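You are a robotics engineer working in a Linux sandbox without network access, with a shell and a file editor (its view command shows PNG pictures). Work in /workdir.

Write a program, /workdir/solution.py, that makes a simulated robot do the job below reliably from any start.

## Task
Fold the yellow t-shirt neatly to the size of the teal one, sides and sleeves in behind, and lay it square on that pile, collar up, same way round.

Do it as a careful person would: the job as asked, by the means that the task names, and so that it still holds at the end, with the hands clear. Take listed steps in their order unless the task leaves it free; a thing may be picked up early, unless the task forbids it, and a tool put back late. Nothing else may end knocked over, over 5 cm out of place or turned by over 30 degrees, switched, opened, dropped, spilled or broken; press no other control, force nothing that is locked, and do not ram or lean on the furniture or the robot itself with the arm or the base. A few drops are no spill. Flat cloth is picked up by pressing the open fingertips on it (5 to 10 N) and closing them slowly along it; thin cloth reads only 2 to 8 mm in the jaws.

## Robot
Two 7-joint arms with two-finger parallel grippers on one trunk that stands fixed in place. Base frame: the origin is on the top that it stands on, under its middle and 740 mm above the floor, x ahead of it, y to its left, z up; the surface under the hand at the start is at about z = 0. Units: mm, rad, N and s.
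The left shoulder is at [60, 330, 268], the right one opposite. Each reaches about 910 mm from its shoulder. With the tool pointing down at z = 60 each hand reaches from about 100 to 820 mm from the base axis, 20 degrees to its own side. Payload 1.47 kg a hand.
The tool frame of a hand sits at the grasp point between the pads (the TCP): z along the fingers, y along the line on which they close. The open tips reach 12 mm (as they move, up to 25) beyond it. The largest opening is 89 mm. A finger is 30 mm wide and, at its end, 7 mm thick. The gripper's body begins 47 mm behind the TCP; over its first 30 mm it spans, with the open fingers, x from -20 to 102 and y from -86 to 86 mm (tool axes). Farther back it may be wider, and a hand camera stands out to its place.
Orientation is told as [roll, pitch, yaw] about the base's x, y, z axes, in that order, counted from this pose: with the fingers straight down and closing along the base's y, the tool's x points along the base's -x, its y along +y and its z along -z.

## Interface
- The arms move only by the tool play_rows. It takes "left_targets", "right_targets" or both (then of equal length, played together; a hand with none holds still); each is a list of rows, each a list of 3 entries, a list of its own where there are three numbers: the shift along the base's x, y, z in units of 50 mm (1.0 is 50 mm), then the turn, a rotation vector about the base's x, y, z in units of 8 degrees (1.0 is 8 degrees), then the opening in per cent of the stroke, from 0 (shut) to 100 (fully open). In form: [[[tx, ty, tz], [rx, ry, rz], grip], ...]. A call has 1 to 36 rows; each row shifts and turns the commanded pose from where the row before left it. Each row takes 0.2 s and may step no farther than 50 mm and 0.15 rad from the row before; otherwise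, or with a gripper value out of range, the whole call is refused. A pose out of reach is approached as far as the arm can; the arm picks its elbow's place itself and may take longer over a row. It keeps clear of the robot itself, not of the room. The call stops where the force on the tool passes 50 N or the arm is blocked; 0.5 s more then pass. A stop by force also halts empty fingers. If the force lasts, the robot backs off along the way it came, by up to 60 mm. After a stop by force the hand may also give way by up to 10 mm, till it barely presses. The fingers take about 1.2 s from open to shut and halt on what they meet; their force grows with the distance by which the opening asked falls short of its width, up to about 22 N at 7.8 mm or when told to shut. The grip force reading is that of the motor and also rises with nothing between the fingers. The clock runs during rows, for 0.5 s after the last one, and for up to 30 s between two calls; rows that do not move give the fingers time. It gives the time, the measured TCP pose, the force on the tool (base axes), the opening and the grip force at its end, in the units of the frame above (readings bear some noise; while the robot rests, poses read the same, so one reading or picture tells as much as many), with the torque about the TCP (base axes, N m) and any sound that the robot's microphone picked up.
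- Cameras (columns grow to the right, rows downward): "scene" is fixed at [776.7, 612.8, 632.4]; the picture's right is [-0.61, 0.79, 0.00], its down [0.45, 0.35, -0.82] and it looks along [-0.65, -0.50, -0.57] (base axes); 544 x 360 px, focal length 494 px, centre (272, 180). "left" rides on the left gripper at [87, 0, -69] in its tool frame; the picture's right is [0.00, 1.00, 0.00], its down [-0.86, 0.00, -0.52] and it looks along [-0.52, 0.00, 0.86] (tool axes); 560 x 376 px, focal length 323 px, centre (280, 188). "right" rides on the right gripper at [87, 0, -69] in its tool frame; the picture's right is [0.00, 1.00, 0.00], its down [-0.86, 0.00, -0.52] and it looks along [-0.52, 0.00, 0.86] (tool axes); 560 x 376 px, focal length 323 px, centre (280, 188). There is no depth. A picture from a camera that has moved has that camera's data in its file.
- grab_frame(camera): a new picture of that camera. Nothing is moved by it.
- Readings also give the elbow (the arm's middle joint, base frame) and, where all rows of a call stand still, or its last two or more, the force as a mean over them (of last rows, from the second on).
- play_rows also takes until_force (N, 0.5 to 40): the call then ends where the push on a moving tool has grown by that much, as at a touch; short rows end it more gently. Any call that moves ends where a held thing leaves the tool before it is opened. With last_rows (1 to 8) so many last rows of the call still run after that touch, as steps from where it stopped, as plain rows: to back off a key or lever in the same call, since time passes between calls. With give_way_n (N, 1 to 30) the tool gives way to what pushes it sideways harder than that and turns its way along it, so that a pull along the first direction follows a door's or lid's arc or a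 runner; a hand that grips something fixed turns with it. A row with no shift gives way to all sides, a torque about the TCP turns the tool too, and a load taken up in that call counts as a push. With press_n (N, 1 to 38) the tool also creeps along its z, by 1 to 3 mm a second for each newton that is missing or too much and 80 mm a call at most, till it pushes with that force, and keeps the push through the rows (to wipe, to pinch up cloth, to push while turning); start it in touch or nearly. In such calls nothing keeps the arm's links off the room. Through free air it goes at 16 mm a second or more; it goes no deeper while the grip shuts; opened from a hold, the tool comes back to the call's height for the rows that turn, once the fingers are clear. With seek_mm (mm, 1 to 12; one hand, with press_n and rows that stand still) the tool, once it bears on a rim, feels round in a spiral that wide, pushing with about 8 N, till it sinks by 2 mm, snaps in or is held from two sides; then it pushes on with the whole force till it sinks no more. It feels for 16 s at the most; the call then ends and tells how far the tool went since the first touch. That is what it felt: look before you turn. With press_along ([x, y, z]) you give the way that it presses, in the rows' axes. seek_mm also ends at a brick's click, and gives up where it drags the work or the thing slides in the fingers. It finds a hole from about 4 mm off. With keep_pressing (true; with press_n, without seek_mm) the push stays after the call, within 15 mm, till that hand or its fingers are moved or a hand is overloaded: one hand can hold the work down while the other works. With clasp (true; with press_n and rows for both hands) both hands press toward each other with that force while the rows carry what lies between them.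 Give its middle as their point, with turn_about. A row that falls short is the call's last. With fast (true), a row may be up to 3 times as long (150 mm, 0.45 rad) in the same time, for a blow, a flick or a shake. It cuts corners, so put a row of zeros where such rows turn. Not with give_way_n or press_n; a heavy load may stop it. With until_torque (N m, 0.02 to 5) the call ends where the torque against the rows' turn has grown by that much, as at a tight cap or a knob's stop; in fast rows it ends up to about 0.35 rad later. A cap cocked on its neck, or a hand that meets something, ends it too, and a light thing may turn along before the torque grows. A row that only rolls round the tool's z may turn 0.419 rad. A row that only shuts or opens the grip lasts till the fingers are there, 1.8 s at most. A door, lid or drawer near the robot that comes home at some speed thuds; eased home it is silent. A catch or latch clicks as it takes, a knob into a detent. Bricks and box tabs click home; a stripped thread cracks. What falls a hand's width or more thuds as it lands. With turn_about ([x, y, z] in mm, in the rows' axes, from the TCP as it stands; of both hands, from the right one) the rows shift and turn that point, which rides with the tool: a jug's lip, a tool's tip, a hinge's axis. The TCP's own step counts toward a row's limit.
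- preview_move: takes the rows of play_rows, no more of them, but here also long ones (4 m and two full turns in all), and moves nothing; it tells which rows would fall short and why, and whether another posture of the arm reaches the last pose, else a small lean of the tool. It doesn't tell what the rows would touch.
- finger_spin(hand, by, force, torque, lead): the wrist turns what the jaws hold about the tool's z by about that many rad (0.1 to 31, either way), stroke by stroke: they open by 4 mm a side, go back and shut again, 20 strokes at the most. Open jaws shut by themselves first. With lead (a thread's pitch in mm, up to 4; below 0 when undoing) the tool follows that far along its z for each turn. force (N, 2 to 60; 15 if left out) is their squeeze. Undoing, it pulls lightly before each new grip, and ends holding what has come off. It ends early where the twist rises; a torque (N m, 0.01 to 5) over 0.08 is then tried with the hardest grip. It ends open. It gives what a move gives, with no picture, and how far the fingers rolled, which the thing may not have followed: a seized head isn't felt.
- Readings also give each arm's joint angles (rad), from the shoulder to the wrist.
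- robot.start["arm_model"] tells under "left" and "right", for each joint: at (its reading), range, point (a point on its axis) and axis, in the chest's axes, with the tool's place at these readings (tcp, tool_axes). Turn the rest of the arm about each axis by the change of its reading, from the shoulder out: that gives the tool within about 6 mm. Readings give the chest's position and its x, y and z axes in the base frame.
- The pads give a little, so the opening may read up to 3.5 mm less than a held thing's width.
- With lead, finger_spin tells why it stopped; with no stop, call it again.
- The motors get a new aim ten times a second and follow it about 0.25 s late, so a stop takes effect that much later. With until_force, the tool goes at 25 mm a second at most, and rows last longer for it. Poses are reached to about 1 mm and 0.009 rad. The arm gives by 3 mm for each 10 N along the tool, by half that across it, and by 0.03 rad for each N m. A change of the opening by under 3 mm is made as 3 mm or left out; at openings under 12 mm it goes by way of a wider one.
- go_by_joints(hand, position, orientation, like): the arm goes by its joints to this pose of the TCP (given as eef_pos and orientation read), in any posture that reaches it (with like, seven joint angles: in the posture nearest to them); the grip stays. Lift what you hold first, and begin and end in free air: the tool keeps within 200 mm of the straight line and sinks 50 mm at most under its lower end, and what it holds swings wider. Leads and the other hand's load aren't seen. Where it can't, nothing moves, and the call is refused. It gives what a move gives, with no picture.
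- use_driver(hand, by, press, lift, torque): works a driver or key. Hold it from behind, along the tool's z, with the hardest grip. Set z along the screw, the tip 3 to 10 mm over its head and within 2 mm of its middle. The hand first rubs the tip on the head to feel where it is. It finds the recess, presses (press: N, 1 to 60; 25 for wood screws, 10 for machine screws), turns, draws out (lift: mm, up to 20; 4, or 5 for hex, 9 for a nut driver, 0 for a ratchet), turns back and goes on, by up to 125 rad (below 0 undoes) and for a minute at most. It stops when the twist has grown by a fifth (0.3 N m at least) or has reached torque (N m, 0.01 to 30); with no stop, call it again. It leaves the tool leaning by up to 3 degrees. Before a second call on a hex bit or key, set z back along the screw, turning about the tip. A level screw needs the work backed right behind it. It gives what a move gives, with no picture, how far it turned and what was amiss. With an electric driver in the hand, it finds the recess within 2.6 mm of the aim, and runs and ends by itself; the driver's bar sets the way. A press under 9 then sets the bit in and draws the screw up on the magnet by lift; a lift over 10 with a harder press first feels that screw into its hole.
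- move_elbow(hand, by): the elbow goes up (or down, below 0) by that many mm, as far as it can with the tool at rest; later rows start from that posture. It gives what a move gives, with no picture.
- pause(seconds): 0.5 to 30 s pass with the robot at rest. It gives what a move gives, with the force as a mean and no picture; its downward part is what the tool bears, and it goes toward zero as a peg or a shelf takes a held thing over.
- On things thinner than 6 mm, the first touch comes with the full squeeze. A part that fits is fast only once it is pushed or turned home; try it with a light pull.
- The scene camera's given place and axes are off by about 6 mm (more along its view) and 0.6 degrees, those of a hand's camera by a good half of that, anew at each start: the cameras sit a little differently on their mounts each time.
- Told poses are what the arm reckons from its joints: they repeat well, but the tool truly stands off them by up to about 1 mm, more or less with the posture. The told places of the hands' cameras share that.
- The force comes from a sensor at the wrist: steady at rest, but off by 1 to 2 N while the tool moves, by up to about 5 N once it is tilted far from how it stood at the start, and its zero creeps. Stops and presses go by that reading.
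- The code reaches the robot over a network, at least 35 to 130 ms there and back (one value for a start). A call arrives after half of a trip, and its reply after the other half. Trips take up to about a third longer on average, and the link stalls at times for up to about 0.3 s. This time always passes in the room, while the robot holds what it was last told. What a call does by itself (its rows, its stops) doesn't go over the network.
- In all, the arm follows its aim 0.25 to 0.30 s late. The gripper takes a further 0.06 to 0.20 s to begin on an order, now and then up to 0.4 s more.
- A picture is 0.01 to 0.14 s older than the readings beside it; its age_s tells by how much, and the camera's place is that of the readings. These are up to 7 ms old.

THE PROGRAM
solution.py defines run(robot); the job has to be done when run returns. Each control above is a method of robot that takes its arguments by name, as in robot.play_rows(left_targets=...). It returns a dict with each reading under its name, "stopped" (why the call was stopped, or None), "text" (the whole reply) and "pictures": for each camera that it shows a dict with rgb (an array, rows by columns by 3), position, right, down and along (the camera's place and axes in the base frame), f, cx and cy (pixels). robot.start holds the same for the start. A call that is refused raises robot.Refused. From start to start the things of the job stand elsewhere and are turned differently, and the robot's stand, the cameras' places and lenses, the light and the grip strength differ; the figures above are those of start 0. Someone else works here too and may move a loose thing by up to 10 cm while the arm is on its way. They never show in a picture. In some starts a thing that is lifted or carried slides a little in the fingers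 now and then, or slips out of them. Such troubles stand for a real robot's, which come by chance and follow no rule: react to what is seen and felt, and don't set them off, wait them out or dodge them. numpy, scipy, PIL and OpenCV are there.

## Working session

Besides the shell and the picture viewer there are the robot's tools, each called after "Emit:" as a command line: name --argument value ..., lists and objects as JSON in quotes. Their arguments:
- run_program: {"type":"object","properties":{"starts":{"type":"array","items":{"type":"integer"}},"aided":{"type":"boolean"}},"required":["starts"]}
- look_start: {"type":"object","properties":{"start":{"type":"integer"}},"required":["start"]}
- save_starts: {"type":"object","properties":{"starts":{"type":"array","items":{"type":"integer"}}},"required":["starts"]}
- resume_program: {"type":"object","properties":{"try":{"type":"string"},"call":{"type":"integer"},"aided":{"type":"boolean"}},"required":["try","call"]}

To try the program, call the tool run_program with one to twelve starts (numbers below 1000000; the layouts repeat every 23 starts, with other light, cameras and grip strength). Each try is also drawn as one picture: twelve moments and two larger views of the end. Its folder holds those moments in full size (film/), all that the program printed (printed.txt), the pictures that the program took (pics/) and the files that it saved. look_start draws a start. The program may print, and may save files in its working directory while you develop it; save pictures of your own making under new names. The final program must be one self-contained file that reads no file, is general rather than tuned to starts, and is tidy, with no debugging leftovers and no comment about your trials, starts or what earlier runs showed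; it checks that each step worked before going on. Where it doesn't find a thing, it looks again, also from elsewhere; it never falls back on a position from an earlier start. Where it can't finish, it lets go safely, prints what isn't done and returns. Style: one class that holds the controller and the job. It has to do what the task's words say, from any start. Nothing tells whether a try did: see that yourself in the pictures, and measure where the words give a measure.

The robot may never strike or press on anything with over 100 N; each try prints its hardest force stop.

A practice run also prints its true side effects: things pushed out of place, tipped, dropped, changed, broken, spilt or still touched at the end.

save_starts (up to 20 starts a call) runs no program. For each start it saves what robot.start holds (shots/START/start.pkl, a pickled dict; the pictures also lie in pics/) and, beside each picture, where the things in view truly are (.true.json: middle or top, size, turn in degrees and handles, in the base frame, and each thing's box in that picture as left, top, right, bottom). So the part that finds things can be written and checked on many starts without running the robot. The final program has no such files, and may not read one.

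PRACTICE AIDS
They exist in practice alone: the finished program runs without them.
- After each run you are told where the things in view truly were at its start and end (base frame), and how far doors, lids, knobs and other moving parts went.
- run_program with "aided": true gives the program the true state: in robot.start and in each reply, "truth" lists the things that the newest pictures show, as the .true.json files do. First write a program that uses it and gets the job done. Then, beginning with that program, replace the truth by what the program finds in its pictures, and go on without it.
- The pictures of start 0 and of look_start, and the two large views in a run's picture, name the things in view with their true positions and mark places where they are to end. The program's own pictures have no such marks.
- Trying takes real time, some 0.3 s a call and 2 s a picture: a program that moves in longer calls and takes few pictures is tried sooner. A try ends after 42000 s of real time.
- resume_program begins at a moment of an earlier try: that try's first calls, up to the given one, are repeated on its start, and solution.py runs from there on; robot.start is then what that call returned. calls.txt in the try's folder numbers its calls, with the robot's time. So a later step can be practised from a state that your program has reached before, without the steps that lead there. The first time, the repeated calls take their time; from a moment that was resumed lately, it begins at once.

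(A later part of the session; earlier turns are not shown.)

```bash
cd /workdir && sed -n 800,1180p main.py
```

```text
        self.move({h: [self.raised(h, self.pose(h).height + rise, tab) for rise in (3, HOVER)]
                   for h, tab in tabs.items()}, step=30.0)

    def let_go(self):
        """Lay down whatever still hangs from a hand, open the jaws and raise the hands."""
        held = [h for h in self.holding if self.state[h + "_gripper_width"] > 0.7 and self.pose(h).height > 70]
        self.holding = set(held[:1])
        free = [h for h in HANDS if h not in self.holding]
        with contextlib.suppress(Hitch):
            self.move({h: [Pose(lean=self.pose(h).lean, gap=45.0)] for h in free}, dwell=2)
            for hand in held[:1]:
                self.move({OTHER[hand]: self.flight(OTHER[hand], self.rest(OTHER[hand]))})
                self.draw_out(hand)
        self.holding = set()
        with contextlib.suppress(Hitch):
            self.move({h: [Pose(lean=self.pose(h).lean, gap=45.0)] for h in HANDS}, dwell=2)
            self.park()

    # ------------------------------------------------------------------ spreading

    def tip_grasp(self, tip):
        inner = GRID[self.view.cloth & (np.abs(GRID - tip) < 45)].mean()
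        return Grasp(tip, unit(tip - inner), *self.CORNER_GRASP)

    def tips(self):
        """Grasps at the tips of the cloth, those that stand out most first."""
        middle = GRID[self.view.cloth].mean()
        found = sorted(corners(self.view.rim, least=0.4), key=lambda c: -abs(c[0] - middle) - 30 * c[2])
        return [self.tip_grasp(place) for place, _, _ in found]

    def lanes(self, hand):
        """The best few strips of table along which a hand can draw out the shirt, each as start and end."""
        lanes = self.placements()
        lanes = lanes.pick(self.pinchable(hand, lanes.world(270)) > -30)
        start, end = lanes.world(-270), lanes.world(270)
        cost = 2 * short(self.reach(hand, start, 700), 20) + 2 * short(self.reach(hand, lanes.origin), 20)
        cost += 2 * pinch_cost(self.pinchable(hand, end)) + 0.02 * np.abs(lanes.origin - 400)
        for length in (300, 400, 500):
            tail = lanes.world(270 - length)
            cost += pinch_cost(self.by_pair((end, tail)) if length > 450 else self.by_either(tail))
            cost += 0.5 * (short(self.on_table(tail), 110) + short(self.clear(tail), 100))
        cost += 0.5 * (short(self.on_table(start), 60) + short(self.clear(lanes.world(110)), 60))
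        cost += 2 * self.brushing(Frame(end, -1j * lanes.turn), np.array([30, 95 - 300j, 95 - 560j]))
        return [(start[k], end[k]) for k in best_few(cost, lanes, 4)]

    def draw_out(self, hand, grasp=None):
        """Let the shirt hang from one hand and draw it out on the table; False if the arm cannot."""
        now = self.pose(hand)
        at = self.jaw(grasp) if grasp else now.at
        for start, end in self.lanes(hand):
            lift = at + 0.3 * (self.spot - at) if self.reach(hand, at + 0.3 * (self.spot - at)) > 0 else at
            path = [Pose(at, 200.0 if grasp else max(now.height, 200.0)), Pose(lift, 520.0)]
            path += self.swing(hand, lift, start, (590.0, 590.0))
            path += [Pose(start, 590.0), Pose(start, 520.0), Pose(end + 0.15 * (start - end), 70.0), Pose(end, 10.0)]
            if grasp:
                closings = [grasp.out * unit((p.at - self.base[hand]) / (at - self.base[hand])) for p in path]
                plan = self.plan_take({hand: grasp}, {hand: path}, {hand: closings}, slack=9.0)
                if plan is None:
                    continue
                self.take(plan, 20.0, 8.0)
                path = plan.carry[hand]
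            else:
                twist = np.clip(now.yaw - self.bearing(hand, at), -2.5, 2.5)
                path = [p._replace(yaw=self.bearing(hand, p.at) + twist) for p in path]
                if not self.feasible({hand: path}):
                    continue
            self.move({hand: path[:5]}, dwell=2)
            self.move({hand: path[5:]})
            self.ends, self.spot = [end], end + 0.45 * (start - end)
            self.release({hand: 20 * unit(end - start)})
            return True
        return False

    def open_out(self, wanted):
        """Draw the shirt out by the first of the wanted grasps, or else of its tips, that a hand can get."""
        options = [(grasp, hand) for grasp in wanted + self.tips()
                   for hand in sorted(HANDS, key=lambda h: -self.pinchable(h, grasp.edge))]
        options.sort(key=lambda o: short(self.pinchable(o[1], o[0].edge), -10) // 15)
        if not any(self.plan_take({h: grasp}, {}, {}) and self.draw_out(h, grasp) for grasp, h in options[:12]):
            raise Hitch("no tip of the shirt is in reach")

    def triangle_cost(self, lay):
        """How badly a shirt laid out by a hem corner and a sleeve would lie for the next grasp."""
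        cost = 0
        for side in (1, -1):
            tip, end = lay.world(side * 110 - 285j), lay.world(-side * 235)
            cost += pinch_cost(self.by_pair((tip, end))) + short(self.on_table(tip), 45)
            cost += 0.5 * short(self.clear(lay.world(side * 190 - 150j)), 10)
        return cost

    def hem_cost(self, lay):
        """How badly a shirt laid out by its sleeves would lie for taking its hem."""
        hems = lay.world(160 - 325j), lay.world(-160 - 325j)
        body = [lay.world(w) for w in (-160j, 160 - 160j, -160 - 160j, -325j)]
        return 2 * pinch_cost(self.by_pair(hems) - 10) + sum(0.5 * short(self.clear(z), 10) for z in body)

    def abreast_cost(self, left, right, slack=0.0):
        """How badly two hands would stand close beside each other, with their cameras turned outwards."""
        yaw = np.angle((left - right) / 1j)
        twists = (np.pi / 2 + SIDE[h] * (yaw - self.bearing(h, z)) for h, z in zip(HANDS, (left, right)))
        return sum(200 * short(2.8 + slack - twist) for twist in twists) + 2 * short(self.apart(left, right), 5)

    def folding_cost(self, shirt):
        """How badly a flat shirt would lie for folding."""
        rim = [shirt.world(w) for w in trace(PATTERN, 60.0)]
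        cost = sum(0.5 * short(self.clear(z), 8) + 0.15 * short(self.on_table(z), 8) for z in rim)
        for side in (1, -1):
            stages = [[shirt.world(flank(w, side)) for w in pair]
                      for pair in ((215 + 120j, 145 + 403j), (-10 + 120j, 50 + 403j))]
            cost += 1.5 * pinch_cost(self.by_pair(*stages))
        line = shirt.turn * np.sign(shirt.turn.imag + 1e-6)
        for v, slack, margin in ((HEM.imag - 15, 0.0, self.pinchable), (230, 0.0, self.reach), (45, 0.2, self.reach)):
            left, right = (shirt.world(1j * v) + SIDE[h] * 74 * line for h in HANDS)
            cost += self.abreast_cost(left, right, slack)
            for hand, z in zip(HANDS, (left, right)):
                cost += 2 * short(np.minimum(margin(hand, z), self.reach(hand, z, 705)), 12)
        cost += sum(60 * (shirt.off(frame) < 40) for frame in self.unfit)
        return cost + 40 * short(1.5 - np.abs(np.angle(-shirt.turn / self.home.turn)))

    def plan_lay(self, grasps, span, drape, cost_of, sides=(1, -1)):
        """The best few ways to lay down the shirt when it hangs from two grasps.

        A lay's frame has the held ends at -span/2 and span/2 and the cloth at negative v; the left
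        hand is at side * span/2.
        """
        plans, everywhere, length = [], self.placements(), -drape[-1].imag
        now = [self.jaw(grasps[h]) for h in HANDS]
        for side in sides:
            left, right = (everywhere.world(s * span / 2) for s in (side, -side))
            keep = np.nonzero(self.by_both(left, right) > -45)[0]
            lay, left, right = everywhere.pick(keep), left[keep], right[keep]
            cost = 3 * pinch_cost(self.by_both(left, right)) + cost_of(lay)
            cost += 0.02 * np.abs(lay.world(-0.5j * length) - 400)
            cost += 3 * self.brushing(lay, drape) + 0.4 * self.brushing(lay, drape[-2:] - 60j)
            left, right = (z - 1j * lay.turn * (length + 20) for z in (left, right))
            cost += 2 * (short(self.reach("left", left, 790)) + short(self.reach("right", right, 790)))
            cost += sum(short(self.apart(*self.between(now, (left, right), share)), 50) for share in (0.35, 0.7, 1))
            cost += 4 * np.abs(np.angle((left - right) / (now[0] - now[1]))) + short(self.by_both(*now), 5)
            plans += [Lay(cost[k], grasps, lay.pick(k), side, span, drape) for k in best_few(cost, lay, 3)]
        return sorted(plans, key=lambda plan: plan.cost)

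    @staticmethod
    def between(start, end, share):
        """A pair of places part of the way from one pair to another."""
        middle = (sum(start) + (sum(end) - sum(start)) * share) / 2
        a, b = (start[0] - start[1]) / 1j, (end[0] - end[1]) / 1j
        span, angle = (part(a) + (part(b) - part(a)) * share for part in (np.abs, np.angle))
        half = span * 0.5j * np.exp(1j * angle)
        return middle + half, middle - half

    def lay_out(self, lay, spare=0.0):
        """Lift the shirt by two places, pull the spare length out of it and lay it down; False if the arms cannot."""
        _, grasps, frame, side, span, drape, _ = lay
        way, line, length = 1j * frame.turn, side * frame.turn, -drape[-1].imag
        ends = frame.origin + line * (span - spare) / 2 * np.array([1, -1])
        for run_up in np.arange(length + 90, length - 40, -10):
            if min(self.reach(h, end - way * run_up, 780) for h, end in zip(HANDS, ends)) > 15 and \
                    (run_up < length + 20 or not self.brushing(frame, drape[-2:] + 1j * (length - run_up))):
                break
        now, paths, closings = [self.jaw(grasps[h]) for h in HANDS], {}, {}
        lifts = [(self.between(now, ends - way * run_up, share), (length + 85) * rise)
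                 for share, rise in ((0, 0.3), (0.12, 0.9), (0.55, 1), (1, 1))]
        for k, hand in enumerate(HANDS):
            touch = ends[k] - way * (run_up - 10)
            paths[hand] = [Pose(pair[k], height) for pair, height in lifts]
            paths[hand] += [Pose(touch, length - 20), Pose(touch + way * (length - 90), 70.0),
                            Pose(ends[k] - way * 25, 22.0), Pose(ends[k], 7.0)]
            closings[hand] = [1j * (pair[0] - pair[1]) for pair, _ in lifts] + [way] * 2 + [way + SIDE[hand] * line] * 2
        plan = self.plan_take(grasps, paths, closings, slack=1.5)
        if plan is None:
            return False
        self.take(plan, 11.0, 8.0)
        paths = plan.carry
        if spare:
            self.move({h: path[:4] for h, path in paths.items()})
            self.move({h: [Pose(paths[h][3].at + SIDE[h] * line * spare * 0.8)] for h in HANDS}, until_force=2.5)
            gain = (abs(self.pose("left").at - self.pose("right").at) - (span - spare) - 8) / 2
            paths = {h: [p._replace(at=p.at + SIDE[h] * line * gain) for p in path[4:]] for h, path in paths.items()}
        self.move(paths)
        self.ends, self.spot = [self.pose(h).at for h in HANDS], frame.world(-0.5j * length)
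        self.release({h: way * 30 for h in HANDS})
        return True

    def pairings(self, pair):
        """The ways to give two grasps to the two hands that look possible."""
        ways = [dict(zip(HANDS, pair[::order])) for order in (1, -1)]
        return [grasps for grasps in ways if self.by_both(*(g.edge for g in grasps.values())) > -50]

    def lay_by_tips(self, pairs, drape, cost_of):
        """Lay the shirt out taut by whichever of some pairs of grasps suits the arms best."""
        lays = [lay for a, b in pairs for grasps in self.pairings((a, b))
                for lay in self.plan_lay(grasps, abs(a.edge - b.edge) - 30, drape, cost_of)]
        return any(self.lay_out(lay, 40.0) for lay in sorted(lays, key=lambda lay: lay.cost + 0.2 * lay.span)[:6])

    def end_grasp(self, end, out):
        """A grasp at the tip of the cloth that lies furthest out near where a hand let go."""
        near = self.view.rim[np.abs(self.view.rim - end) < 75]
        return self.tip_grasp(near[np.argmax(along(near, out))]) if len(near) else None

    def landmark(self, frame, corner, ends):
        """A grasp at a corner of the pattern that shows or was let go last, or at what shows of a sleeve."""
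        expected, at_hem = frame.world(corner), corner.imag > ARMPIT.imag
        for end in ends:
            if abs(end - expected) < (95 if at_hem else 140):
                return self.end_grasp(end, unit(end - np.mean(ends)) + 0.6 * unit(expected - frame.world(230j)))
        for place, out, _ in sorted(corners(self.view.rim), key=lambda c: abs(c[0] - expected)):
            if abs(place - expected) < (32 if at_hem else 55) and self.on_table(place) > 8:
                return Grasp(place, out, *self.CORNER_GRASP)
        stump = not at_hem and self.end_grasp(expected, unit(expected - frame.world(150j)))
        return stump if stump and self.on_table(stump.edge) > 8 else None

    def neighbours(self, ends):
        """Pairs of grasps: the tip that hung lowest between two ends, with either of those ends."""
        rim = self.view.rim
        apex = self.tip_grasp(rim[np.argmax(np.abs(across(rim - ends[0], unit(ends[1] - ends[0]))))])
        grasps = [self.end_grasp(end, unit(end - np.mean(ends)) + 0.6 * unit(end - apex.edge)) for end in ends]
        return [(apex, grasp) for grasp in grasps if grasp and abs(grasp.edge - apex.edge) > 230]

    def front_shows(self, frame):
        w = frame.local(GRID[self.view.ink])
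        return ((np.abs(w.real) < 90) & (np.abs(w.imag - 170) < 75)).sum() * CELL ** 2 > 250

    def lay_by_hem(self, hems, frame, front_up):
        """Lay the shirt out by its hem corners: face down for folding, or so that the hands can swap corners."""
        span, lays = 2 * (HEM.real - 0.7 * (self.CORNER_GRASP[0] - FINGER)) + 4, []
        for grasps in self.pairings(hems):
            down = np.sign(along(grasps["left"].edge - grasps["right"].edge, frame.turn)) * (-1 if front_up else 1)
            flat = self.plan_lay(grasps, span, HEM_DRAPE,
                                 lambda lay: self.folding_cost(lay.advanced(1j * HEM_DRAPE[-1].imag, 0.0)))
            lays += [lay for lay in flat if lay.side == down]
            if min(lay.cost for lay in lays) > flat[0].cost + 50:
                for side in (1, -1):
                    swaps = self.plan_lay(grasps, span, HEM_DRAPE, lambda lay: self.swap_cost(lay, side), [side])
                    extra = flat[0].cost + 10 + 120 * self.swaps
                    lays += [lay._replace(cost=lay.cost + extra, swap=True) for lay in swaps]
        for lay in sorted(lays, key=lambda lay: lay.cost)[:6]:
            if self.lay_out(lay):
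                self.swaps += lay.swap
                return True
        return False

    def swap_cost(self, lay, side):
        """How badly a shirt laid out by its hem would lie for each hand to take the other corner."""
        body = [lay.world(u - 1j * v) for u in (-150, 0, 150) for v in (100, 250)]
        return 3 * short(self.by_both(lay.world(-side * 160), lay.world(side * 160)), 25) + \
            sum(0.2 * short(self.clear(z), 10) + 0.1 * short(self.on_table(z), 10) for z in body)

    def lay_by_length(self, end):
        """Take a drawn-out shirt by its two ends, or draw it out again by its tail if it is short."""
        rim = self.view.rim
        tail = rim[np.argmax(np.abs(rim - end))]
        head = rim[np.argmax(np.abs(rim - tail) - np.abs(rim - end) / 2)]
        pair = self.tip_grasp(tail), self.tip_grasp(head)
        self.draws += 1
        if abs(head - tail) > 490 - 25 * self.draws and self.lay_by_tips([pair], DIAGONAL_DRAPE, self.triangle_cost):
            self.draws = self.lays = self.swaps = 0
        else:
            self.open_out([pair[0]])

    def spread(self):
        """Take the shirt one step nearer to lying flat and face down; True if it does and can be folded there."""
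        ends, self.ends = self.ends, []
        if len(ends) == 1:
            return self.lay_by_length(ends[0])
        score, frame = self.recognise(ends)
        known = score > 330
        hems, sleeves = ([known and self.landmark(frame, flank(w, s), ends) for s in (1, -1)] for w in (HEM, SLEEVE))
        front_up = known and self.front_shows(frame)
        misfit, self.frame = self.match(frame, []) if known else (np.inf, None)
        if misfit < 20 + 2 * self.lays + 3 * self.restarts and not front_up and self.foldable():
            return True
        self.lays += 1
        # A corner of the hem that hung free is a true one; one that was held may be doubled over.
        held = sum(any(abs(grasp.edge - end) < 90 for end in ends) for grasp in hems if grasp)
        promising = not held or misfit < (45 if self.lays < 4 else 25)
        if self.lays > 6 or not (all(hems) and promising and self.lay_by_hem(hems, frame, front_up) or
                                 all(sleeves) and self.lay_by_tips([sleeves], SLEEVE_DRAPE, self.hem_cost) or
                                 all(hems) and (held < 2 or misfit < 45) and self.lay_by_hem(hems, frame, front_up) or
                                 ends and held < 2 and self.lay_by_tips(self.neighbours(ends), SIDE_DRAPE, self.hem_cost)):
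            self.restarts += bool(ends)
            self.lays = self.swaps = 0
            self.open_out([grasp for grasp in sleeves + hems if grasp] + self.tips()[self.restarts % 3:])
        return False

    # ------------------------------------------------------------------ folding

    def plan_flip(self, moves, level, arc):
        """A plan to carry each grasp over in an arc so that its edge lands on a goal, or None."""
        def margin(hands):
            return min(self.pinchable(h, z) for h, (grasp, goal) in zip(hands, moves) for z in (grasp.edge, goal))

        for hands in sorted(itertools.permutations(HANDS, len(moves)), key=lambda hands: -margin(hands)):
            grasps, paths = {}, {}
            for hand, (grasp, goal) in sorted(zip(hands, moves)):
                start = self.jaw(grasp)
                end = goal - unit(goal - start) * (grasp.depth - FINGER)
                grasps[hand] = grasp
                paths[hand] = [Pose(start + (end - start) * share, level + arc * abs(end - start) * rise)
                               for share, rise in FOLDING_STROKE]
            if len(moves) == 2 and min(self.apart(a.at, b.at) for a, b in zip(*paths.values())) < -15 or \
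                    max(abs(self.jaw(grasp) - self.base[h]) for h, grasp in grasps.items()) > 770:
                continue
            plan = self.plan_take(grasps, paths, {h: [grasps[h].out] * 6 for h in hands})
            if plan:
                return plan
        return None

    def flip(self, plan, thickness):
        if plan is None:
            raise Hitch("the fold is out of reach")
        errors = self.take(plan, thickness, 12.0)
        self.move({h: [p._replace(at=p.at + errors[h]) for p in path] for h, path in plan.carry.items()}, step=30.0)
        self.release({h: -grasp.out * (grasp.depth + 12) for h, grasp in plan.grasps.items()})

    def outermost(self, side, low, high):
        """The point of the rim furthest out to one side between two levels of the shirt."""
        w = self.frame.local(self.view.rim)
        w = w[(w.imag > low) & (w.imag < high)]
        if not len(w):
            raise Hitch("the shirt has lost its shape")
        return w[np.argmax(side * w.real)]

    def edge_grasp(self, edge, out, sizes):
        """A grasp at a place on the shirt's rim, deeper after each miss."""
        return Grasp(self.frame.world(edge), out * self.frame.turn, *(size + 5 * self.retry for size in sizes))

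    def side_moves(self, side, inset=0.0):
        """Grasps at the sleeve, so far in from its tip, and at the hem, each with the place where it is to land."""
        crease, moves = side * (self.size.real / 2 + self.SIDE_ALLOW), []
        for low, high, deeper, inward in ((105, 135, 4, inset), (HEM.imag - 38, HEM.imag - 30, 0, 0)):
            edge = self.outermost(side, low, high)
            inward = max(inward, 1.5 * short(self.on_table(self.frame.world(edge)), 24))
            edge -= side * min(inward, short(150 - side * edge.real))
            grasp = self.edge_grasp(edge, side, np.add(self.SIDE_GRASP, deeper))
            moves.append((grasp, self.frame.world(2 * crease - edge.conjugate())))
        return moves

    def half_moves(self, places):
        """Grasps at the hem, at the given places across it, that fold the shirt to the pile's length."""
        w, crease = self.frame.local(self.view.rim), self.size.imag + self.HALF_ALLOW
        edges = [u + 1j * w[np.abs(w.real - u) < 8].imag.max() for u in places]
        return [(self.edge_grasp(edge, 1j, self.HEM_GRASP), self.frame.world(edge.conjugate() + 2j * crease))
                for edge in edges]

    def plan_side(self, side):
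        """A plan to fold one side over with both hands, or None."""
        plans = (self.plan_flip(self.side_moves(side, inset), 13.0, self.SIDE_ARC) for inset in (0, 25, 50))
        return next(filter(None, plans), None)

    def foldable(self):
        """Whether both sleeves lie outside the body and two hands can make all the folds where the shirt lies."""
        if min(side * self.outermost(side, 105, 190).real for side in (1, -1)) < 180 - 5 * self.lays or \
                any(self.frame.off(frame) < 15 for frame in self.unfit):
            return False
        half = self.half_moves(np.array([1, -1]) * (self.size.real / 2 - 20))
        if all(self.on_table(grasp.edge) > 12 for side in (1, -1) for grasp, _ in self.side_moves(side)) and \
                self.plan_side(1) and self.plan_side(-1) and self.plan_flip(half, 13.0, self.SIDE_ARC):
            return True
        self.unfit.append(self.frame)
        return False

    def fold_side(self, side):
        """Fold one side and its sleeve onto the shirt's back: in one go, or else the sleeve first."""
        moves, plan = self.side_moves(side), self.plan_side(side)
        if not plan:
            self.flip(self.plan_flip(moves[:1], 13.0, self.SIDE_ARC), 6.0)
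            self.look(self.frame.world(220j))
            self.park()
            plan = self.plan_flip([(self.side_moves(side)[1][0], moves[1][1])], 11.0, self.SIDE_ARC)
        self.flip(plan, 6.0)

    def fold_half(self):
        """Fold the lower half over the upper one."""
        sides = np.array([self.outermost(side, HEM.imag - 45, HEM.imag - 25).real for side in (1, -1)])
        plans = (self.plan_flip(self.half_moves(sides - np.array([inset, -inset])), 20.0, self.HALF_ARC)
                 for inset in (20, 14, 26))
        self.flip(next(filter(None, plans), None), 11.0)
        self.spot = self.frame.world(115j)

    # ------------------------------------------------------------------ sliding the pile
```

```bash
cd /workdir && sed -n 1180,1540p main.py; cat devtail.py; cat mk.py; cat mi.sh
```

```text
    def pile_room(self):
        """Map of how far each place is from what the sliding pile must not run into or off."""
        room = np.minimum(self.on_table(GRID) + 30, self.off_feet(GRID))
        for back in self.edges[0][0] * QUARTERS:
            if back.real < -0.3:
                room = np.minimum(room, max(along(base, back) for base in self.base.values()) + 90 - along(GRID, back))
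        if not self.stacked:
            cloth = self.view.cloth
            room = np.minimum(room, CELL * (distance_transform_edt(~cloth) - distance_transform_edt(cloth)))
        return room

    def pile_margin(self, room, pile):
        rim = trace(np.array([self.size, -self.size.conjugate(), -self.size, self.size.conjugate()]) / 2, 26.0)
        return np.min([room[cells(pile.world(w))] for w in rim], axis=0)

    def pusher(self, shift, angle):
        """Which way and where two fingertips push the pile for a motion, in its own axes, and how unsure that is."""
        way = 1j ** np.rint(np.angle(shift) / (np.pi / 2))
        depth, width = (np.abs(along(self.size, direction)) / 2 for direction in (way, 1j * way))
        forward = np.maximum(along(shift, way), 1.0)
        slant = across(shift, way) / forward
        centre = -depth * slant - self.GYRATION ** 2 * angle / forward
        offset = np.clip(centre, 80 - width, width - 80)
        return way, way * (1j * offset - depth), short(26 - np.abs(centre - offset)) + 100 * short(0.37 - np.abs(slant))

    def leg_cost(self, room, start, goal, caution):
        """Cost of moving the pile in one go, for either hand: pressed on from above, or pushed once it is loaded."""
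        shift, angle = start.motion_to(goal)
        frames = [start.advanced(shift * share, angle * share) for share in np.linspace(0, 1, 8)]
        margins = np.array([self.pile_margin(room, frame) for frame in frames[1:]])
        cost = 8 + 0.02 * np.abs(shift) + 4 * np.abs(angle)
        cost = cost + np.mean(4 * short(margins, 4) + 0.3 * short(margins, 22), axis=0)
        places = [frame.origin for frame in frames]
        if self.stacked:
            way, contact, doubt = self.pusher(shift, angle)
            places = [frames[0].world(contact - 50 * way)] + [frame.world(contact - 10 * way) for frame in frames]
            cameras = [frame.world(contact - 130 * way) for frame in frames]
            cost = cost + caution * np.minimum(doubt, 150) * (1 + np.abs(shift) / 150)
            cost += short(np.min([self.off_feet(z) for z in places + cameras], axis=0), 60)
            twists = [[np.angle(-way * frame.turn / (z - self.base[hand])) for z, frame in zip(places[1:], frames)]
                      for hand in HANDS]
            cost = cost + np.minimum(300 * short(2.75 - np.abs(np.unwrap(twists, axis=1)).max(axis=1)), 80)
        reach = np.min([[self.reach(hand, z, 700 if self.stacked else 740) for z in places] for hand in HANDS], axis=1)
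        cost = cost + 0.3 * short(reach, 10) + 4 * short(reach, -20)
        for hand, a, b in self.barred:
            cost[HANDS.index(hand)] += 40 * (start.off(a) + goal.off(b) < 130)
        return cost

    def one_leg_from(self, frame):
        """Frames to which the pile can be moved from a frame in one go, or from which it can be moved there."""
        way, length, slant, bend = combinations(QUARTERS, np.geomspace(12, 600, 26), *[np.linspace(-1, 1, 9)] * 2)
        if self.stacked:
            return frame.advanced(way * length * (1 + 0.36j * slant), bend * length / 260)
        return frame.advanced(way * length * np.exp(0.7j * slant), 2.4 * bend)

    def plan_legs(self, room, goal):
        """Cost of the pile's best way of up to three legs to a goal, and the hand and the end of its first leg."""
        near = goal.advanced(*combinations([0, 16, -16, 16j, -16j], np.linspace(-0.2, 0.2, 5)))
        vias, lasts = (near.joined(self.one_leg_from(frame)) for frame in (self.pile, goal))
        first = self.leg_cost(room, self.pile, vias, 2.0)
        rest, last = (np.minimum(self.leg_cost(room, frames, goal, 0.7).min(axis=0), miss(frames, goal))
                      for frames in (vias, lasts))
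        some = best_few(first.min(axis=0) + 0.02 * vias.off(goal), vias, 240, np.clip(vias.off(self.pile) / 2, 20, 90))
        ends = best_few(last + 0.02 * lasts.off(self.pile), lasts, 240, np.clip(lasts.off(goal) / 2, 12, 90))
        middle = self.leg_cost(room, vias.pick(some[:, None]), lasts.pick(ends), 0.7).min(axis=0)
        rest[some] = np.minimum(rest[some], (middle + last[ends]).min(axis=1))
        cost = first + 0.9 * rest + 100 * (rest > 15) * (vias.off(self.pile) < 50)
        hand, via = np.unravel_index(cost.argmin(), cost.shape)
        return cost.min(), HANDS[hand], vias.pick(via)

    def drag_pile(self, hand, frames):
        """Press on the pile and lead it through some frames; False if the arm cannot."""
        outs = frames.origin - self.base[hand]
        far = np.abs(outs).argmax()
        places = frames.world(-unit(outs[far]) / frames.turn[far] * np.clip(abs(outs[far]) - 690, 0, 35))
        bearings = np.unwrap(self.bearing(hand, places))
        twists = np.unwrap(np.angle(frames.turn)) - bearings
        yaws = bearings + twists - (twists.max() + twists.min()) / 2
        path = [Pose(at, PILE_TOP - 12, yaw, 0j, STROKE) for at, yaw in zip(places, yaws)]
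        flight = self.approach({hand: path[0]._replace(height=HOVER + 15)}, {hand: path})
        if flight is None:
            return False
        self.move(flight)
        self.raise_elbow(hand)
        self.move({hand: [Pose(height=PILE_TOP - 8, lean=0j)]}, step=25.0)
        self.press([hand], self.SLIDE_PRESS)
        if self.pose(hand).height < PILE_TOP / 4:
            raise Hitch("the pile is not where it was")
        self.move({hand: [p._replace(height=None) for p in path[1:]]}, step=30.0, dwell=1, press_n=self.SLIDE_PRESS)
        self.pile = frames.pick(np.abs(places - self.pose(hand).at).argmin())
        self.move({hand: [Pose(height=HOVER + 25)]})
        return True

    def push_pile(self, hand, frames, way, contact):
        """Push the pile at its foot through some frames, the way and at the place given; False if the arm cannot."""
        steps = frames.pick([0, *range(len(frames.origin)), -1])
        places = steps.world(contact - way * np.r_[46, np.full(len(frames.origin), 9), 38])
        bearings, yaws = self.bearing(hand, places), np.unwrap(np.angle(-way * steps.turn))
        yaws += nearest(yaws.mean(), bearings.mean()) - yaws.mean()
        if np.abs(yaws - bearings).max() > 2.97:
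            return False
        path = [Pose(at, self.PUSH_HEIGHT, yaw, self.PUSH_LEAN * way * turn, STROKE)
                for at, yaw, turn in zip(places, yaws, steps.turn)]
        path.append(path[-1]._replace(height=HOVER + 35))
        flight = self.approach({hand: path[0]._replace(height=HOVER + 35)}, {hand: path})
        if flight is None:
            return False
        self.move(flight)
        self.move({hand: [path[0]._replace(height=height) for height in (20.0, 4.0)] + path}, step=28.0)
        self.pile = frames.pick(-1)
        return True

    def slide(self, hand, goal):
        """Move the pile to a goal by a steady motion and measure it afresh; False if the arm cannot."""
        shift, angle = self.pile.motion_to(goal)
        shares = np.linspace(0, 1, int(abs(shift) / 55 + abs(angle) / 0.26) + 2)
        frames, self.touched = self.pile.advanced(shift * shares, angle * shares), True
        self.park()
        if self.stacked:
            done = self.push_pile(hand, frames, *self.pusher(shift, angle)[:2])
        else:
            done = self.drag_pile(hand, frames)
        if done:
            self.find_pile()
        return done

    def move_pile(self, goal, good_enough):
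        """Slide the pile towards a goal, looking after each leg, until it lies well enough or gets no nearer."""
        costs, self.barred = [np.inf] * 2, []
        while len(costs) + len(self.barred) < 16 and not good_enough():
            cost, hand, via = self.plan_legs(self.pile_room(), goal)
            if cost + 8 > miss(self.pile, goal) or cost > costs[-2] and not self.stacked:
                break
            if self.slide(hand, via):
                costs.append(cost)
            else:
                self.barred.append((hand, self.pile, via))

    def place_pile(self, cost_of, spare):
        """Slide the pile to where it is of most use, unless it lies nearly as well as that."""
        if cost_of(self.pile) <= spare:
            return
        room, places = self.pile_room(), self.placements(20, 800)
        places = places.pick(self.pile_margin(room, places) > 14)
        cost = cost_of(places) + 0.5 * short(self.pile_margin(room, places), 30)
        cost += 0.03 * np.abs(places.origin - self.home.origin) + 14 * np.abs(np.angle(places.turn / self.home.turn))
        if cost_of(self.pile) <= cost_of(places.pick(cost.argmin())) + spare:
            return
        direct = cost + self.leg_cost(room, self.pile, places, 2.0).min(axis=0)
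        goals = {*best_few(cost, places, 4), *best_few(direct, places, 2)}
        effort, k = min((cost[k] + self.plan_legs(room, places.pick(k))[0], k) for k in goals)
        if effort < cost_of(self.pile) + 25:
            self.move_pile(places.pick(k), lambda: cost_of(self.pile) < cost_of(places.pick(k)) + spare)

    def bring_home(self):
        """Put the pile back where it stood, the way round it stood."""
        self.move_pile(self.home, lambda: miss(self.pile, self.home) < 12)
        if abs(self.pile.origin - self.home.origin) > 32 or abs(self.pile.turn - self.home.turn) > 0.35:
            raise Hitch("the pile is not back in its place")

    def parking_cost(self, pile):
        """How much a pile would be in the way of spreading the shirt."""
        zone = (np.arange(120, 701, 58)[:, None] + 1j * np.arange(-360, 361, 60)).ravel()
        zone = zone[(self.on_table(zone) > 0) & (np.abs(zone - 250) < 470)]
        return sum(0.2 * short(np.abs(z - pile.origin), 210) for z in zone)

    # ------------------------------------------------------------------ stacking

    def packet_grasps(self):
        """Grasps at the lower corners of the folded shirt, the length that hangs from them and its whole length."""
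        frame, (depth, gap) = self.frame, self.PACKET_GRASP
        w = frame.local(self.view.rim)
        sides = np.array([self.outermost(side, 70, 190).real for side in (1, -1)])
        places = sides - (self.PACKET_INSET - 3 * self.retry) * np.array([1, -1])
        edges = [w[np.abs(w.real - u) < 12].imag.max() for u in places]
        inset = min(edges) - depth
        grasps = [Grasp(frame.world(u + 1j * edge), 1j * frame.turn, edge - inset, min(gap - depth + edge - inset, 86))
                  for u, edge in zip(places, edges)]
        crease = w[np.abs(w.real - sides.mean()) < 40].imag.max()
        collar = w.imag.min() if self.on_table(frame.origin) > 0 else crease - self.size.imag
        return grasps, inset + FINGER - collar, crease - collar

    def landing(self, pile, grasps, hang, length):
        """The way the hands go as they lay the folded shirt on a pile, and where each of them starts and ends."""
        way, line = 1j * pile.turn, (self.jaw(grasps[0]) - self.jaw(grasps[1])) * -pile.turn / self.frame.turn
        ends = [pile.origin + way * (hang - length / 2) + side * line / 2 for side in (1, -1)]
        return way, [end - way * (hang + self.PACKET_DRAG) for end in ends], ends

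    def stacking_cost(self, pile):
        """How badly a pile would lie for taking the folded shirt."""
        grasps, hang, length = self.packet_grasps()
        now, swing = [self.jaw(g) for g in grasps], np.angle(-pile.turn / self.frame.turn)
        _, starts, ends = self.landing(pile, grasps, hang, length)
        order = 1 if self.by_both(*now) > self.by_both(*now[::-1]) else -1
        cost = 3 * np.abs(swing) + 100 * short(self.PACKET_SWING - np.abs(swing))
        cost += 0.02 * np.abs(np.mean(starts, axis=0) - np.mean(now))
        for (left, right), far in ((starts[::order], 680), (ends[::order], 690)):
            cost += 2 * (pinch_cost(self.reach("left", left, far)) + pinch_cost(self.reach("right", right, far)))
            cost += self.abreast_cost(left, right)
        cost += 15 * short(0.5 - np.abs(np.angle(pile.turn / self.home.turn)))
        cost += sum(80 * (pile.off(frame) < 70) for frame in self.unfit)
        return cost + sum(3 * short(np.abs(g.edge + 25 * g.out - pile.origin), 170) for g in grasps)

    def plan_stack(self):
        """A plan to lift the folded shirt by two corners and lay it on the pile the other way up, or None."""
        pair, hang, length = self.packet_grasps()
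        way, starts, ends = self.landing(self.pile, pair, hang, length)
        out, now = pair[0].out, [self.jaw(g) for g in pair]
        high, low = PILE_TOP + hang, PILE_TOP + self.PACKET_DROP
        order = max((1, -1), key=lambda order: self.by_both(*now[::order]))
        paths, closings, peeled = {}, {}, np.array(now) - out * self.PACKET_PEEL
        middle, line, shares = peeled.mean(), (now[0] - now[1]) / 2, np.array([0.5, 1])
        turns = np.exp(1j * np.angle(way / -out) * shares)
        for hand, k in zip(HANDS, (0, 1)[::order]):
            aloft = middle + (np.mean(starts) - middle) * shares + (1 - 2 * k) * line * turns
            paths[hand] = [Pose(now[k] - out * 12, 60.0), Pose(peeled[k], hang - 10),
                           Pose(aloft[0], high + 25), Pose(aloft[1], high + 25), Pose(starts[k] + way * 8, high - 5),
                           Pose(ends[k] - way * (30 + self.PACKET_DRAG), low + 50), Pose(ends[k] - way * 8, low + 12),
                           Pose(ends[k], low)]
            closings[hand] = [out, out, out * turns[0]] + [way] * 5
        return self.plan_take(dict(zip(HANDS, pair[::order])), paths, closings, tilt=self.PACKET_TILT)

    def stack(self):
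        """Bring the pile to where both hands reach it, if it is not there, and lay the folded shirt on it."""
        self.place_pile(self.stacking_cost, 25)
        self.park()
        plan = self.plan_stack()
        if plan is None:
            self.unfit.append(self.pile)
            raise Hitch("the pile cannot be reached")
        self.take(plan, 22.0, 5.0)
        self.move({h: path[:4] for h, path in plan.carry.items()}, step=35.0, dwell=3)
        self.move({h: path[4:] for h, path in plan.carry.items()}, step=25.0)
        self.stacked, self.seat, self.spot = True, None, self.pile.origin
        self.release({h: 1j * self.pile.turn * (g.depth + 10) * 0.7 for h, g in plan.grasps.items()})

    # ------------------------------------------------------------------ the job

    def shape(self, folds):
        """Outline of the shirt after the given folds: 1 and -1 for its sides, 0 for its lower half."""
        edge = self.size.real / 2
        folded = np.r_[HALF[:3], edge + 27j, edge + 1j * (self.size.imag if 0 in folds else HEM.imag)]
< truncated lines 244-260 >
...5) & (self.on_table(z) > 14)]

        fits = []
        for turn in guess.turn * np.exp(1j * np.array([0, -0.3, 0.3])):
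            frame = register(rim, shape, Frame(middle - turn * shape.mean(), turn), (40, 30, 20, 16, 14, 14))[0]
            pairs = (counts(frame, frame.world(due)), rim), (counts(frame, rim), frame.world(due))
            fits.append((max(cKDTree(xy(b)).query(xy(a))[0].max() for a, b in pairs), frame))
        return min(fits, key=lambda fit: fit[0])

    def flaw(self, top):
        """By how much the shirt on the pile misses the pile's edges or size, or its print the middle."""
        w, half = xy(self.pile.local(top.rim)), xy(self.size) / 2
        low, high = w.min(axis=0) + half, w.max(axis=0) - half
        printed = self.pile.local(top.printed.mean())
        return max(np.abs([low, high, high - low]).max(), abs(printed.real), 30 - printed.imag)

    def finish(self):
        """Check the shirt on the pile and take the pile back to its place; False if the shirt has to be folded anew."""
        if self.seat is None:
            top = self.top_shirt(self.pile.origin)
            self.neat = top is not None and self.flaw(top) < self.FLAW
            if top is None or not self.neat and self.refolds < self.REFOLDS:
                self.stacked, self.folds, self.refolds = False, [], self.refolds + 1
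                return False
            self.seat = top.frame.motion_to(self.pile)
        else:
            self.find_pile()
        self.bring_home()
        return True

    def inspect(self):
        """Look where the pile and the shirt are and which folds the shirt has."""
        self.track_pile()
        if self.spot is None:
            self.survey()
        level = 3.0 + len(self.folds) ** 2 + PILE_TOP * (self.off_pile(self.spot) < 0)
        view = self.look(self.spot, level, 330.0 if 0 in self.folds else 500.0)
        if view.rim is None:
            self.spot = None
            raise Hitch("the shirt is not where it was")
        self.spot = GRID[view.cloth].mean()
        self.park()
        if self.folds:
            fits = [(*self.match(self.frame, folds), folds) for folds in (self.folds, self.folds[:-1])]
            misfit, self.frame, self.folds = min(fits, key=lambda fit: fit[0])
            if misfit > self.MISFIT:
                self.folds = []

    def step(self):
        """Do the next thing that the shirt needs; True once it is on the pile and the pile in its place."""
        if self.stacked:
            return self.finish()
        self.inspect()
        if not self.folds and self.off_pile(GRID[self.view.cloth]).min() > -25:
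            before = self.pile
            self.place_pile(self.parking_cost, 20)
            if self.pile.off(before) > 15:
                self.look(self.spot)
                self.park()
        if not (self.folds or self.spread()):
            self.attempts, self.retry = [], 0
            return False
        self.retry = self.attempts.count(len(self.folds))
        self.attempts.append(len(self.folds))
        if self.retry > 2:
            self.folds, self.unfit = [], self.unfit + [self.frame]
        elif 0 in self.folds:
            self.stack()
        elif len(self.folds) == 2:
            self.folds.append(0)
            self.fold_half()
        else:
            self.folds.append(-self.folds[0] if self.folds else 1)
            self.fold_side(self.folds[-1])
        return False

    def run(self):
        """Work until the job is done, letting go and looking again after each hitch, and tell how it ended."""
        while self.state["time"] < self.PATIENCE:
            try:
                if self.step():
                    self.park()
                    print("The yellow shirt lies folded on the pile." if self.neat else
                          "Not done: the yellow shirt is on the pile, but not neatly.")
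                    return
            except (Hitch, ValueError, self.robot.Refused) as hitch:
                print(f"Trying again: {hitch}.")
                self.let_go()
        with contextlib.suppress(Hitch):
            if self.pile and not self.stacked:
                self.bring_home()
        self.let_go()
        print("Not done: the pile is not back in its place." if self.stacked else
              "Not done: the yellow shirt does not lie folded on the pile.")


def run(robot):
    ShirtFolder(robot).run()


# ---------------------------------------------------------------- development only
import os, sys, time, traceback
VARIANT = {}


class Spy:
    q = {}
    teal = None
    white = None

    def __init__(self, robot, log):
        self.robot, self.log, self.start, self.Refused, self.t0, self.truth, self.n = robot, log, robot.start, robot.Refused, time.time(), None, 0

    def __getattr__(self, name):
        def call(**kw):
            self.n += 1
            who = "/".join(f.name for f in traceback.extract_stack()[-7:-1] if f.name not in ("run", "play", "move", "<module>", "_one", "<dictcomp>", "<listcomp>"))[-50:]
            try:
                r = getattr(self.robot, name)(**kw)
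            except self.Refused as e:
                self.log(f"  #{self.n} {name} {who} REFUSED {e}")
                raise
            for t in r.get("truth") or []:
                if "yellow" in t["name"]:
                    self.truth = {k: v for k, v in t.items() if k not in ("box", "name")}
                elif "teal" in t["name"]:
                    self.teal = (t["centre"], t["yaw"])
                elif "white" in t["name"]:
                    self.white = (t["centre"], t["yaw"])
            if name == "go_by_joints":
                self.log(f"  #{self.n} [{time.time() - self.t0:.0f}|{r['time']:.1f}] joints {kw['hand']} {np.round(self.q.get(kw['hand'], 0), 1).tolist()} -> {np.round(r[kw['hand'] + '_joint angles'], 1).tolist()} {r['stopped']}")
            elif name == "preview_move":
                if "fall short" in r["text"]:
                    self.log(f"  #{self.n} preview {who}: {r['text'][:200]}")
            elif name != "grab_frame":
                rows = len(kw.get("left_targets") or kw.get("right_targets") or [])
                hands = [h for h in HANDS if h + "_targets" in kw]
                self.log(f"  #{self.n} [{time.time() - self.t0:.0f}|{r['time']:.1f}] {who} n={rows} " + " ".join(
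                    f"{h[0].upper()}{np.round(r[h + '_eef_pos']).astype(int).tolist()} F{np.round(r[h + '_contact_force']).astype(int).tolist()} w{r[h + '_gripper_width']}/{r[h + '_grasp_force']:.0f}" for h in hands)
                    + (" STOP " + r["stopped"][:110] if r["stopped"] else "") + (" TEXT " + r["text"][:330].replace("\n", " ") if "short" in r["text"] or "ended" in r["text"] else ""))
                self.text = r["text"]
            self.q = {h: r.get(h + '_joint angles', 0) for h in HANDS} if 'left_joint angles' in r else self.q
            return r
        return call


class Dev(ShirtFolder):
    count = 0
    FORCE = 0
    CAP = 12500
    shots = []

    def picture(self, hand, level=0.0):
        self.last = super().picture(hand, level)
        return self.last

    def interpret(self, pictures):
        view = super().interpret(pictures)
        self.shots = [(v, p) for v, p in self.shots if v is self.view] + [(view, pictures)]
        return view

    def snap(self, tag):
        shot = self.robot.grab_frame(camera="scene")["pictures"]["scene"]
        cv2.imwrite(f"scene{self.robot.n:03d}_{tag}.jpg", np.asarray(shot["rgb"], np.uint8)[..., ::-1], [1, 92])

    def move(self, paths, *a, **k):
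        if time.time() - self.robot.t0 > self.CAP:
            raise TimeoutError
        super().move(paths, *a, **k)
        if self.holding:
            self.snap("held")

    def release(self, tabs):
        super().release(tabs)
        self.snap("free")

    def let_go(self):
        self.note("hitch " + str(sys.exc_info()[1]))
        super().let_go()

    def spread(self):
        if len(self.ends) == 1:
            rim = self.view.rim
            tail = rim[np.argmax(np.abs(rim - self.ends[0]))]
            head = rim[np.argmax(np.abs(rim - tail) - np.abs(rim - self.ends[0]) / 2)]
            self.note("drawn", score=abs(head - tail), ends=[head, tail])
        else:
            score, frame = self.recognise(self.ends)
            hems, sleeves = ([score > 330 and bool(self.landmark(frame, flank(w, s), self.ends)) for s in (1, -1)] for w in (HEM, SLEEVE))
            self.note("spread", score=score, hems=hems, sleeves=sleeves, front=score > 330 and self.front_shows(frame), misfit=self.match(frame, [])[0] if score > 330 else np.inf, frame=frame, ends=self.ends)
        return super().spread()

    def inspect(self):
        had = self.folds
        super().inspect()
        if had:
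            self.note("fold", had=had, folds=self.folds, misfit=self.match(self.frame, self.folds or had)[0], frame=self.frame, box=np.ptp(xy(self.frame.local(self.view.rim)), axis=0))

    def flaw(self, top):
        w, half = xy(self.pile.local(top.rim)), xy(self.size) / 2
        self.note("pile", low=w.min(axis=0) + half, high=w.max(axis=0) - half, printed=self.pile.local(top.printed.mean()), size=top.size, turn=np.degrees(np.angle(top.frame.turn / self.pile.turn)),
                  fill=paint(top.rim).sum() * CELL ** 2 / top.size.real / top.size.imag, frame=self.pile, flaw=super().flaw(top))
        return super().flaw(top) + 100 * (self.refolds < self.FORCE)

    def bring_home(self):
        try:
            super().bring_home()
        finally:
            if self.stacked:
                self.note("end", frame=self.pile, home=[self.home.origin, np.degrees(np.angle(-self.home.turn))])

    def plan_stack(self):
        plan = super().plan_stack()
        self.log("  stackplan", plan and {h: [(complex(np.round(p.at)), round(float(p.height)), p.lean and round(abs(p.lean), 2)) for p in path] for h, path in plan.carry.items()},
                 "hang/length", np.round(self.packet_grasps()[1:]), "truth", self.robot.truth)
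        return plan

    def plan_legs(self, room, goal):
        t = time.time()
        cost, hand, via = super().plan_legs(room, goal)
        show = lambda f: f"{np.round(f.origin)}/{np.degrees(np.angle(-f.turn)):.0f}"
        self.log(f"  legs {show(self.pile)} -> {show(goal)} cost {cost:.0f} via {hand} {show(via)} {time.time() - t:.1f}s")
        return cost, hand, via

    def find_pile(self):
        found = super().find_pile()
        self.log(f"  pile {np.round(self.pile.origin)} yaw {np.degrees(np.angle(-self.pile.turn)):.0f} size {np.round(self.size)} true {self.robot.teal} white {self.robot.white} found {found}")
        return found

    def survey(self):
        at = super().survey()
        self.log(f"  edges {[(round(np.degrees(np.angle(n))), float(d)) for n, d in self.edges]}")
        return at

    def top_shirt(self, at):
        top = super().top_shirt(at)
        if self.stacked:
            self.view = self.shots[-1][0]
            t = self.robot.truth
            if t and self.robot.teal:
                f = Frame(complex(*self.robot.teal[0][:2]), -np.exp(1j * np.radians(self.robot.teal[1])))
                L = lambda p: complex(np.round(f.local(complex(*p[:2]))))
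                self.log("TRUTH corners", [L(p) for p in t["corners"]], "own", [(L(p), p[2]) for p in t["own_corners"]], "neck", L(t["neck"]), t["neck"][2], "top", t["top_z"], "open", t["lies_open"])
        return top

    def take(self, plan, *a):
        errors = super().take(plan, *a)
        self.log("  took", {h: (complex(np.round(errors[h] / g.out)), round(abs(g.edge - self.base[h])), round(float(g.depth))) for h, g in plan.grasps.items()})
        return errors

    def push_pile(self, *a):
        done = super().push_pile(*a)
        self.log('  push', done, a[0], np.round(a[1].origin[[0, -1]]), np.round(np.degrees(np.angle(-a[1].turn[[0, -1]]))))
        if done:
            self.snap("pushed")
        return done

    def lay_out(self, p, *a):
        self.log(f"  plan span {p.span:.0f} cost {p.cost:.0f} at {p.frame.origin} way {np.degrees(np.angle(1j * p.frame.turn)):.0f} side {p.side} swap {p.swap}")
        return super().lay_out(p, *a)

    def note(self, what, **facts):
        self.count += 1
        frame = facts.pop("frame", None)
        self.log(f"NOTE {self.count} {what} " + " ".join(f"{k}={np.round(np.array(v) * 1.0, 2).tolist() if v is not None and not isinstance(v, str) else v}" for k, v in facts.items())
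                 + (f" at {np.round(frame.origin)} {np.degrees(np.angle(1j * frame.turn)):.0f}" if frame else "") + (f"\n  truth {self.robot.truth}" if self.robot.truth else ""))
        view = self.view
        if view is None or view.rim is None:
            return
        self.pictures = next(p for v, p in self.shots if v is view)
        im = (sum(p[0] * p[1][..., None] for p in self.pictures) / np.maximum(sum(1 * p[1] for p in self.pictures), 1)[..., None]).clip(0, 255).astype(np.uint8)
        np.savez_compressed(f"view{self.count:02d}.npz", rgb=im * morph(view.cloth, cv2.MORPH_DILATE, 80)[..., None], seen=view.seen, cloth=view.cloth, ink=view.ink, rim=view.rim, ends=np.array(facts.get("ends") or []),
                            edges=np.array(self.edges), pile=np.array([*self.pile, self.size]))
        r, c = cells(view.rim.mean())
        im = cv2.resize(im, None, fx=2, fy=2, interpolation=cv2.INTER_CUBIC)
        def dots(z, colour, size=0):
            for i, j in zip(*cells(z)):
                cv2.circle(im, (2 * int(j), 2 * int(i)), size, colour, -1)
        dots(view.rim, (255, 255, 255))
        if frame and what not in ("pile", "end"):
            dots(frame.world(trace(PATTERN, 8.0)), (0, 0, 255), 1)
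        if facts.get("ends"):
            dots(np.array(facts["ends"]), (255, 0, 255), 4)
        im = np.pad(im, ((320, 320), (320, 320), (0, 0)))[2 * r:2 * r + 640, 2 * c:2 * c + 640].copy()
        cv2.putText(im, f"{self.count} {what} {facts.get('score', 0):.0f}", (5, 25), 0, 0.9, (255, 0, 0), 2)
        cv2.imwrite(f"note{self.count:02d}.png", im[..., ::-1])


def run(robot):
    file = open("log.txt", "w")
    log = lambda *a: print(*a, file=file, flush=True)
    job = Dev(Spy(robot, log))
    job.log = log
    start = int(os.getcwd().split("start")[-1].split("_")[0])
    for k, v in VARIANT.get(start, VARIANT.get("all", {})).items():
        setattr(job, k, v)
        log("variant", k, v)
    try:
        job.run()
    except Exception as e:
        log(traceback.format_exc())
        job.note("end")
        print("EXC", repr(e)[:100])
def make(V, tail=''):
    s=open('main.py').read()+open('devtail.py').read().replace("VARIANT = {}","VARIANT = "+repr(V))+(open(tail).read() if tail else '')
    compile(s,'solution.py','exec'); open('solution.py','w').write(s)
#!/bin/bash
export OMP_NUM_THREADS=1 OPENBLAS_NUM_THREADS=1
cat /workdir/main.py /workdir/devtail.py > /workdir/dev.py; cd /workdir/sim && python3 ideal.py "$@" 2>&1 | cut -c1-${W:-300}
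```

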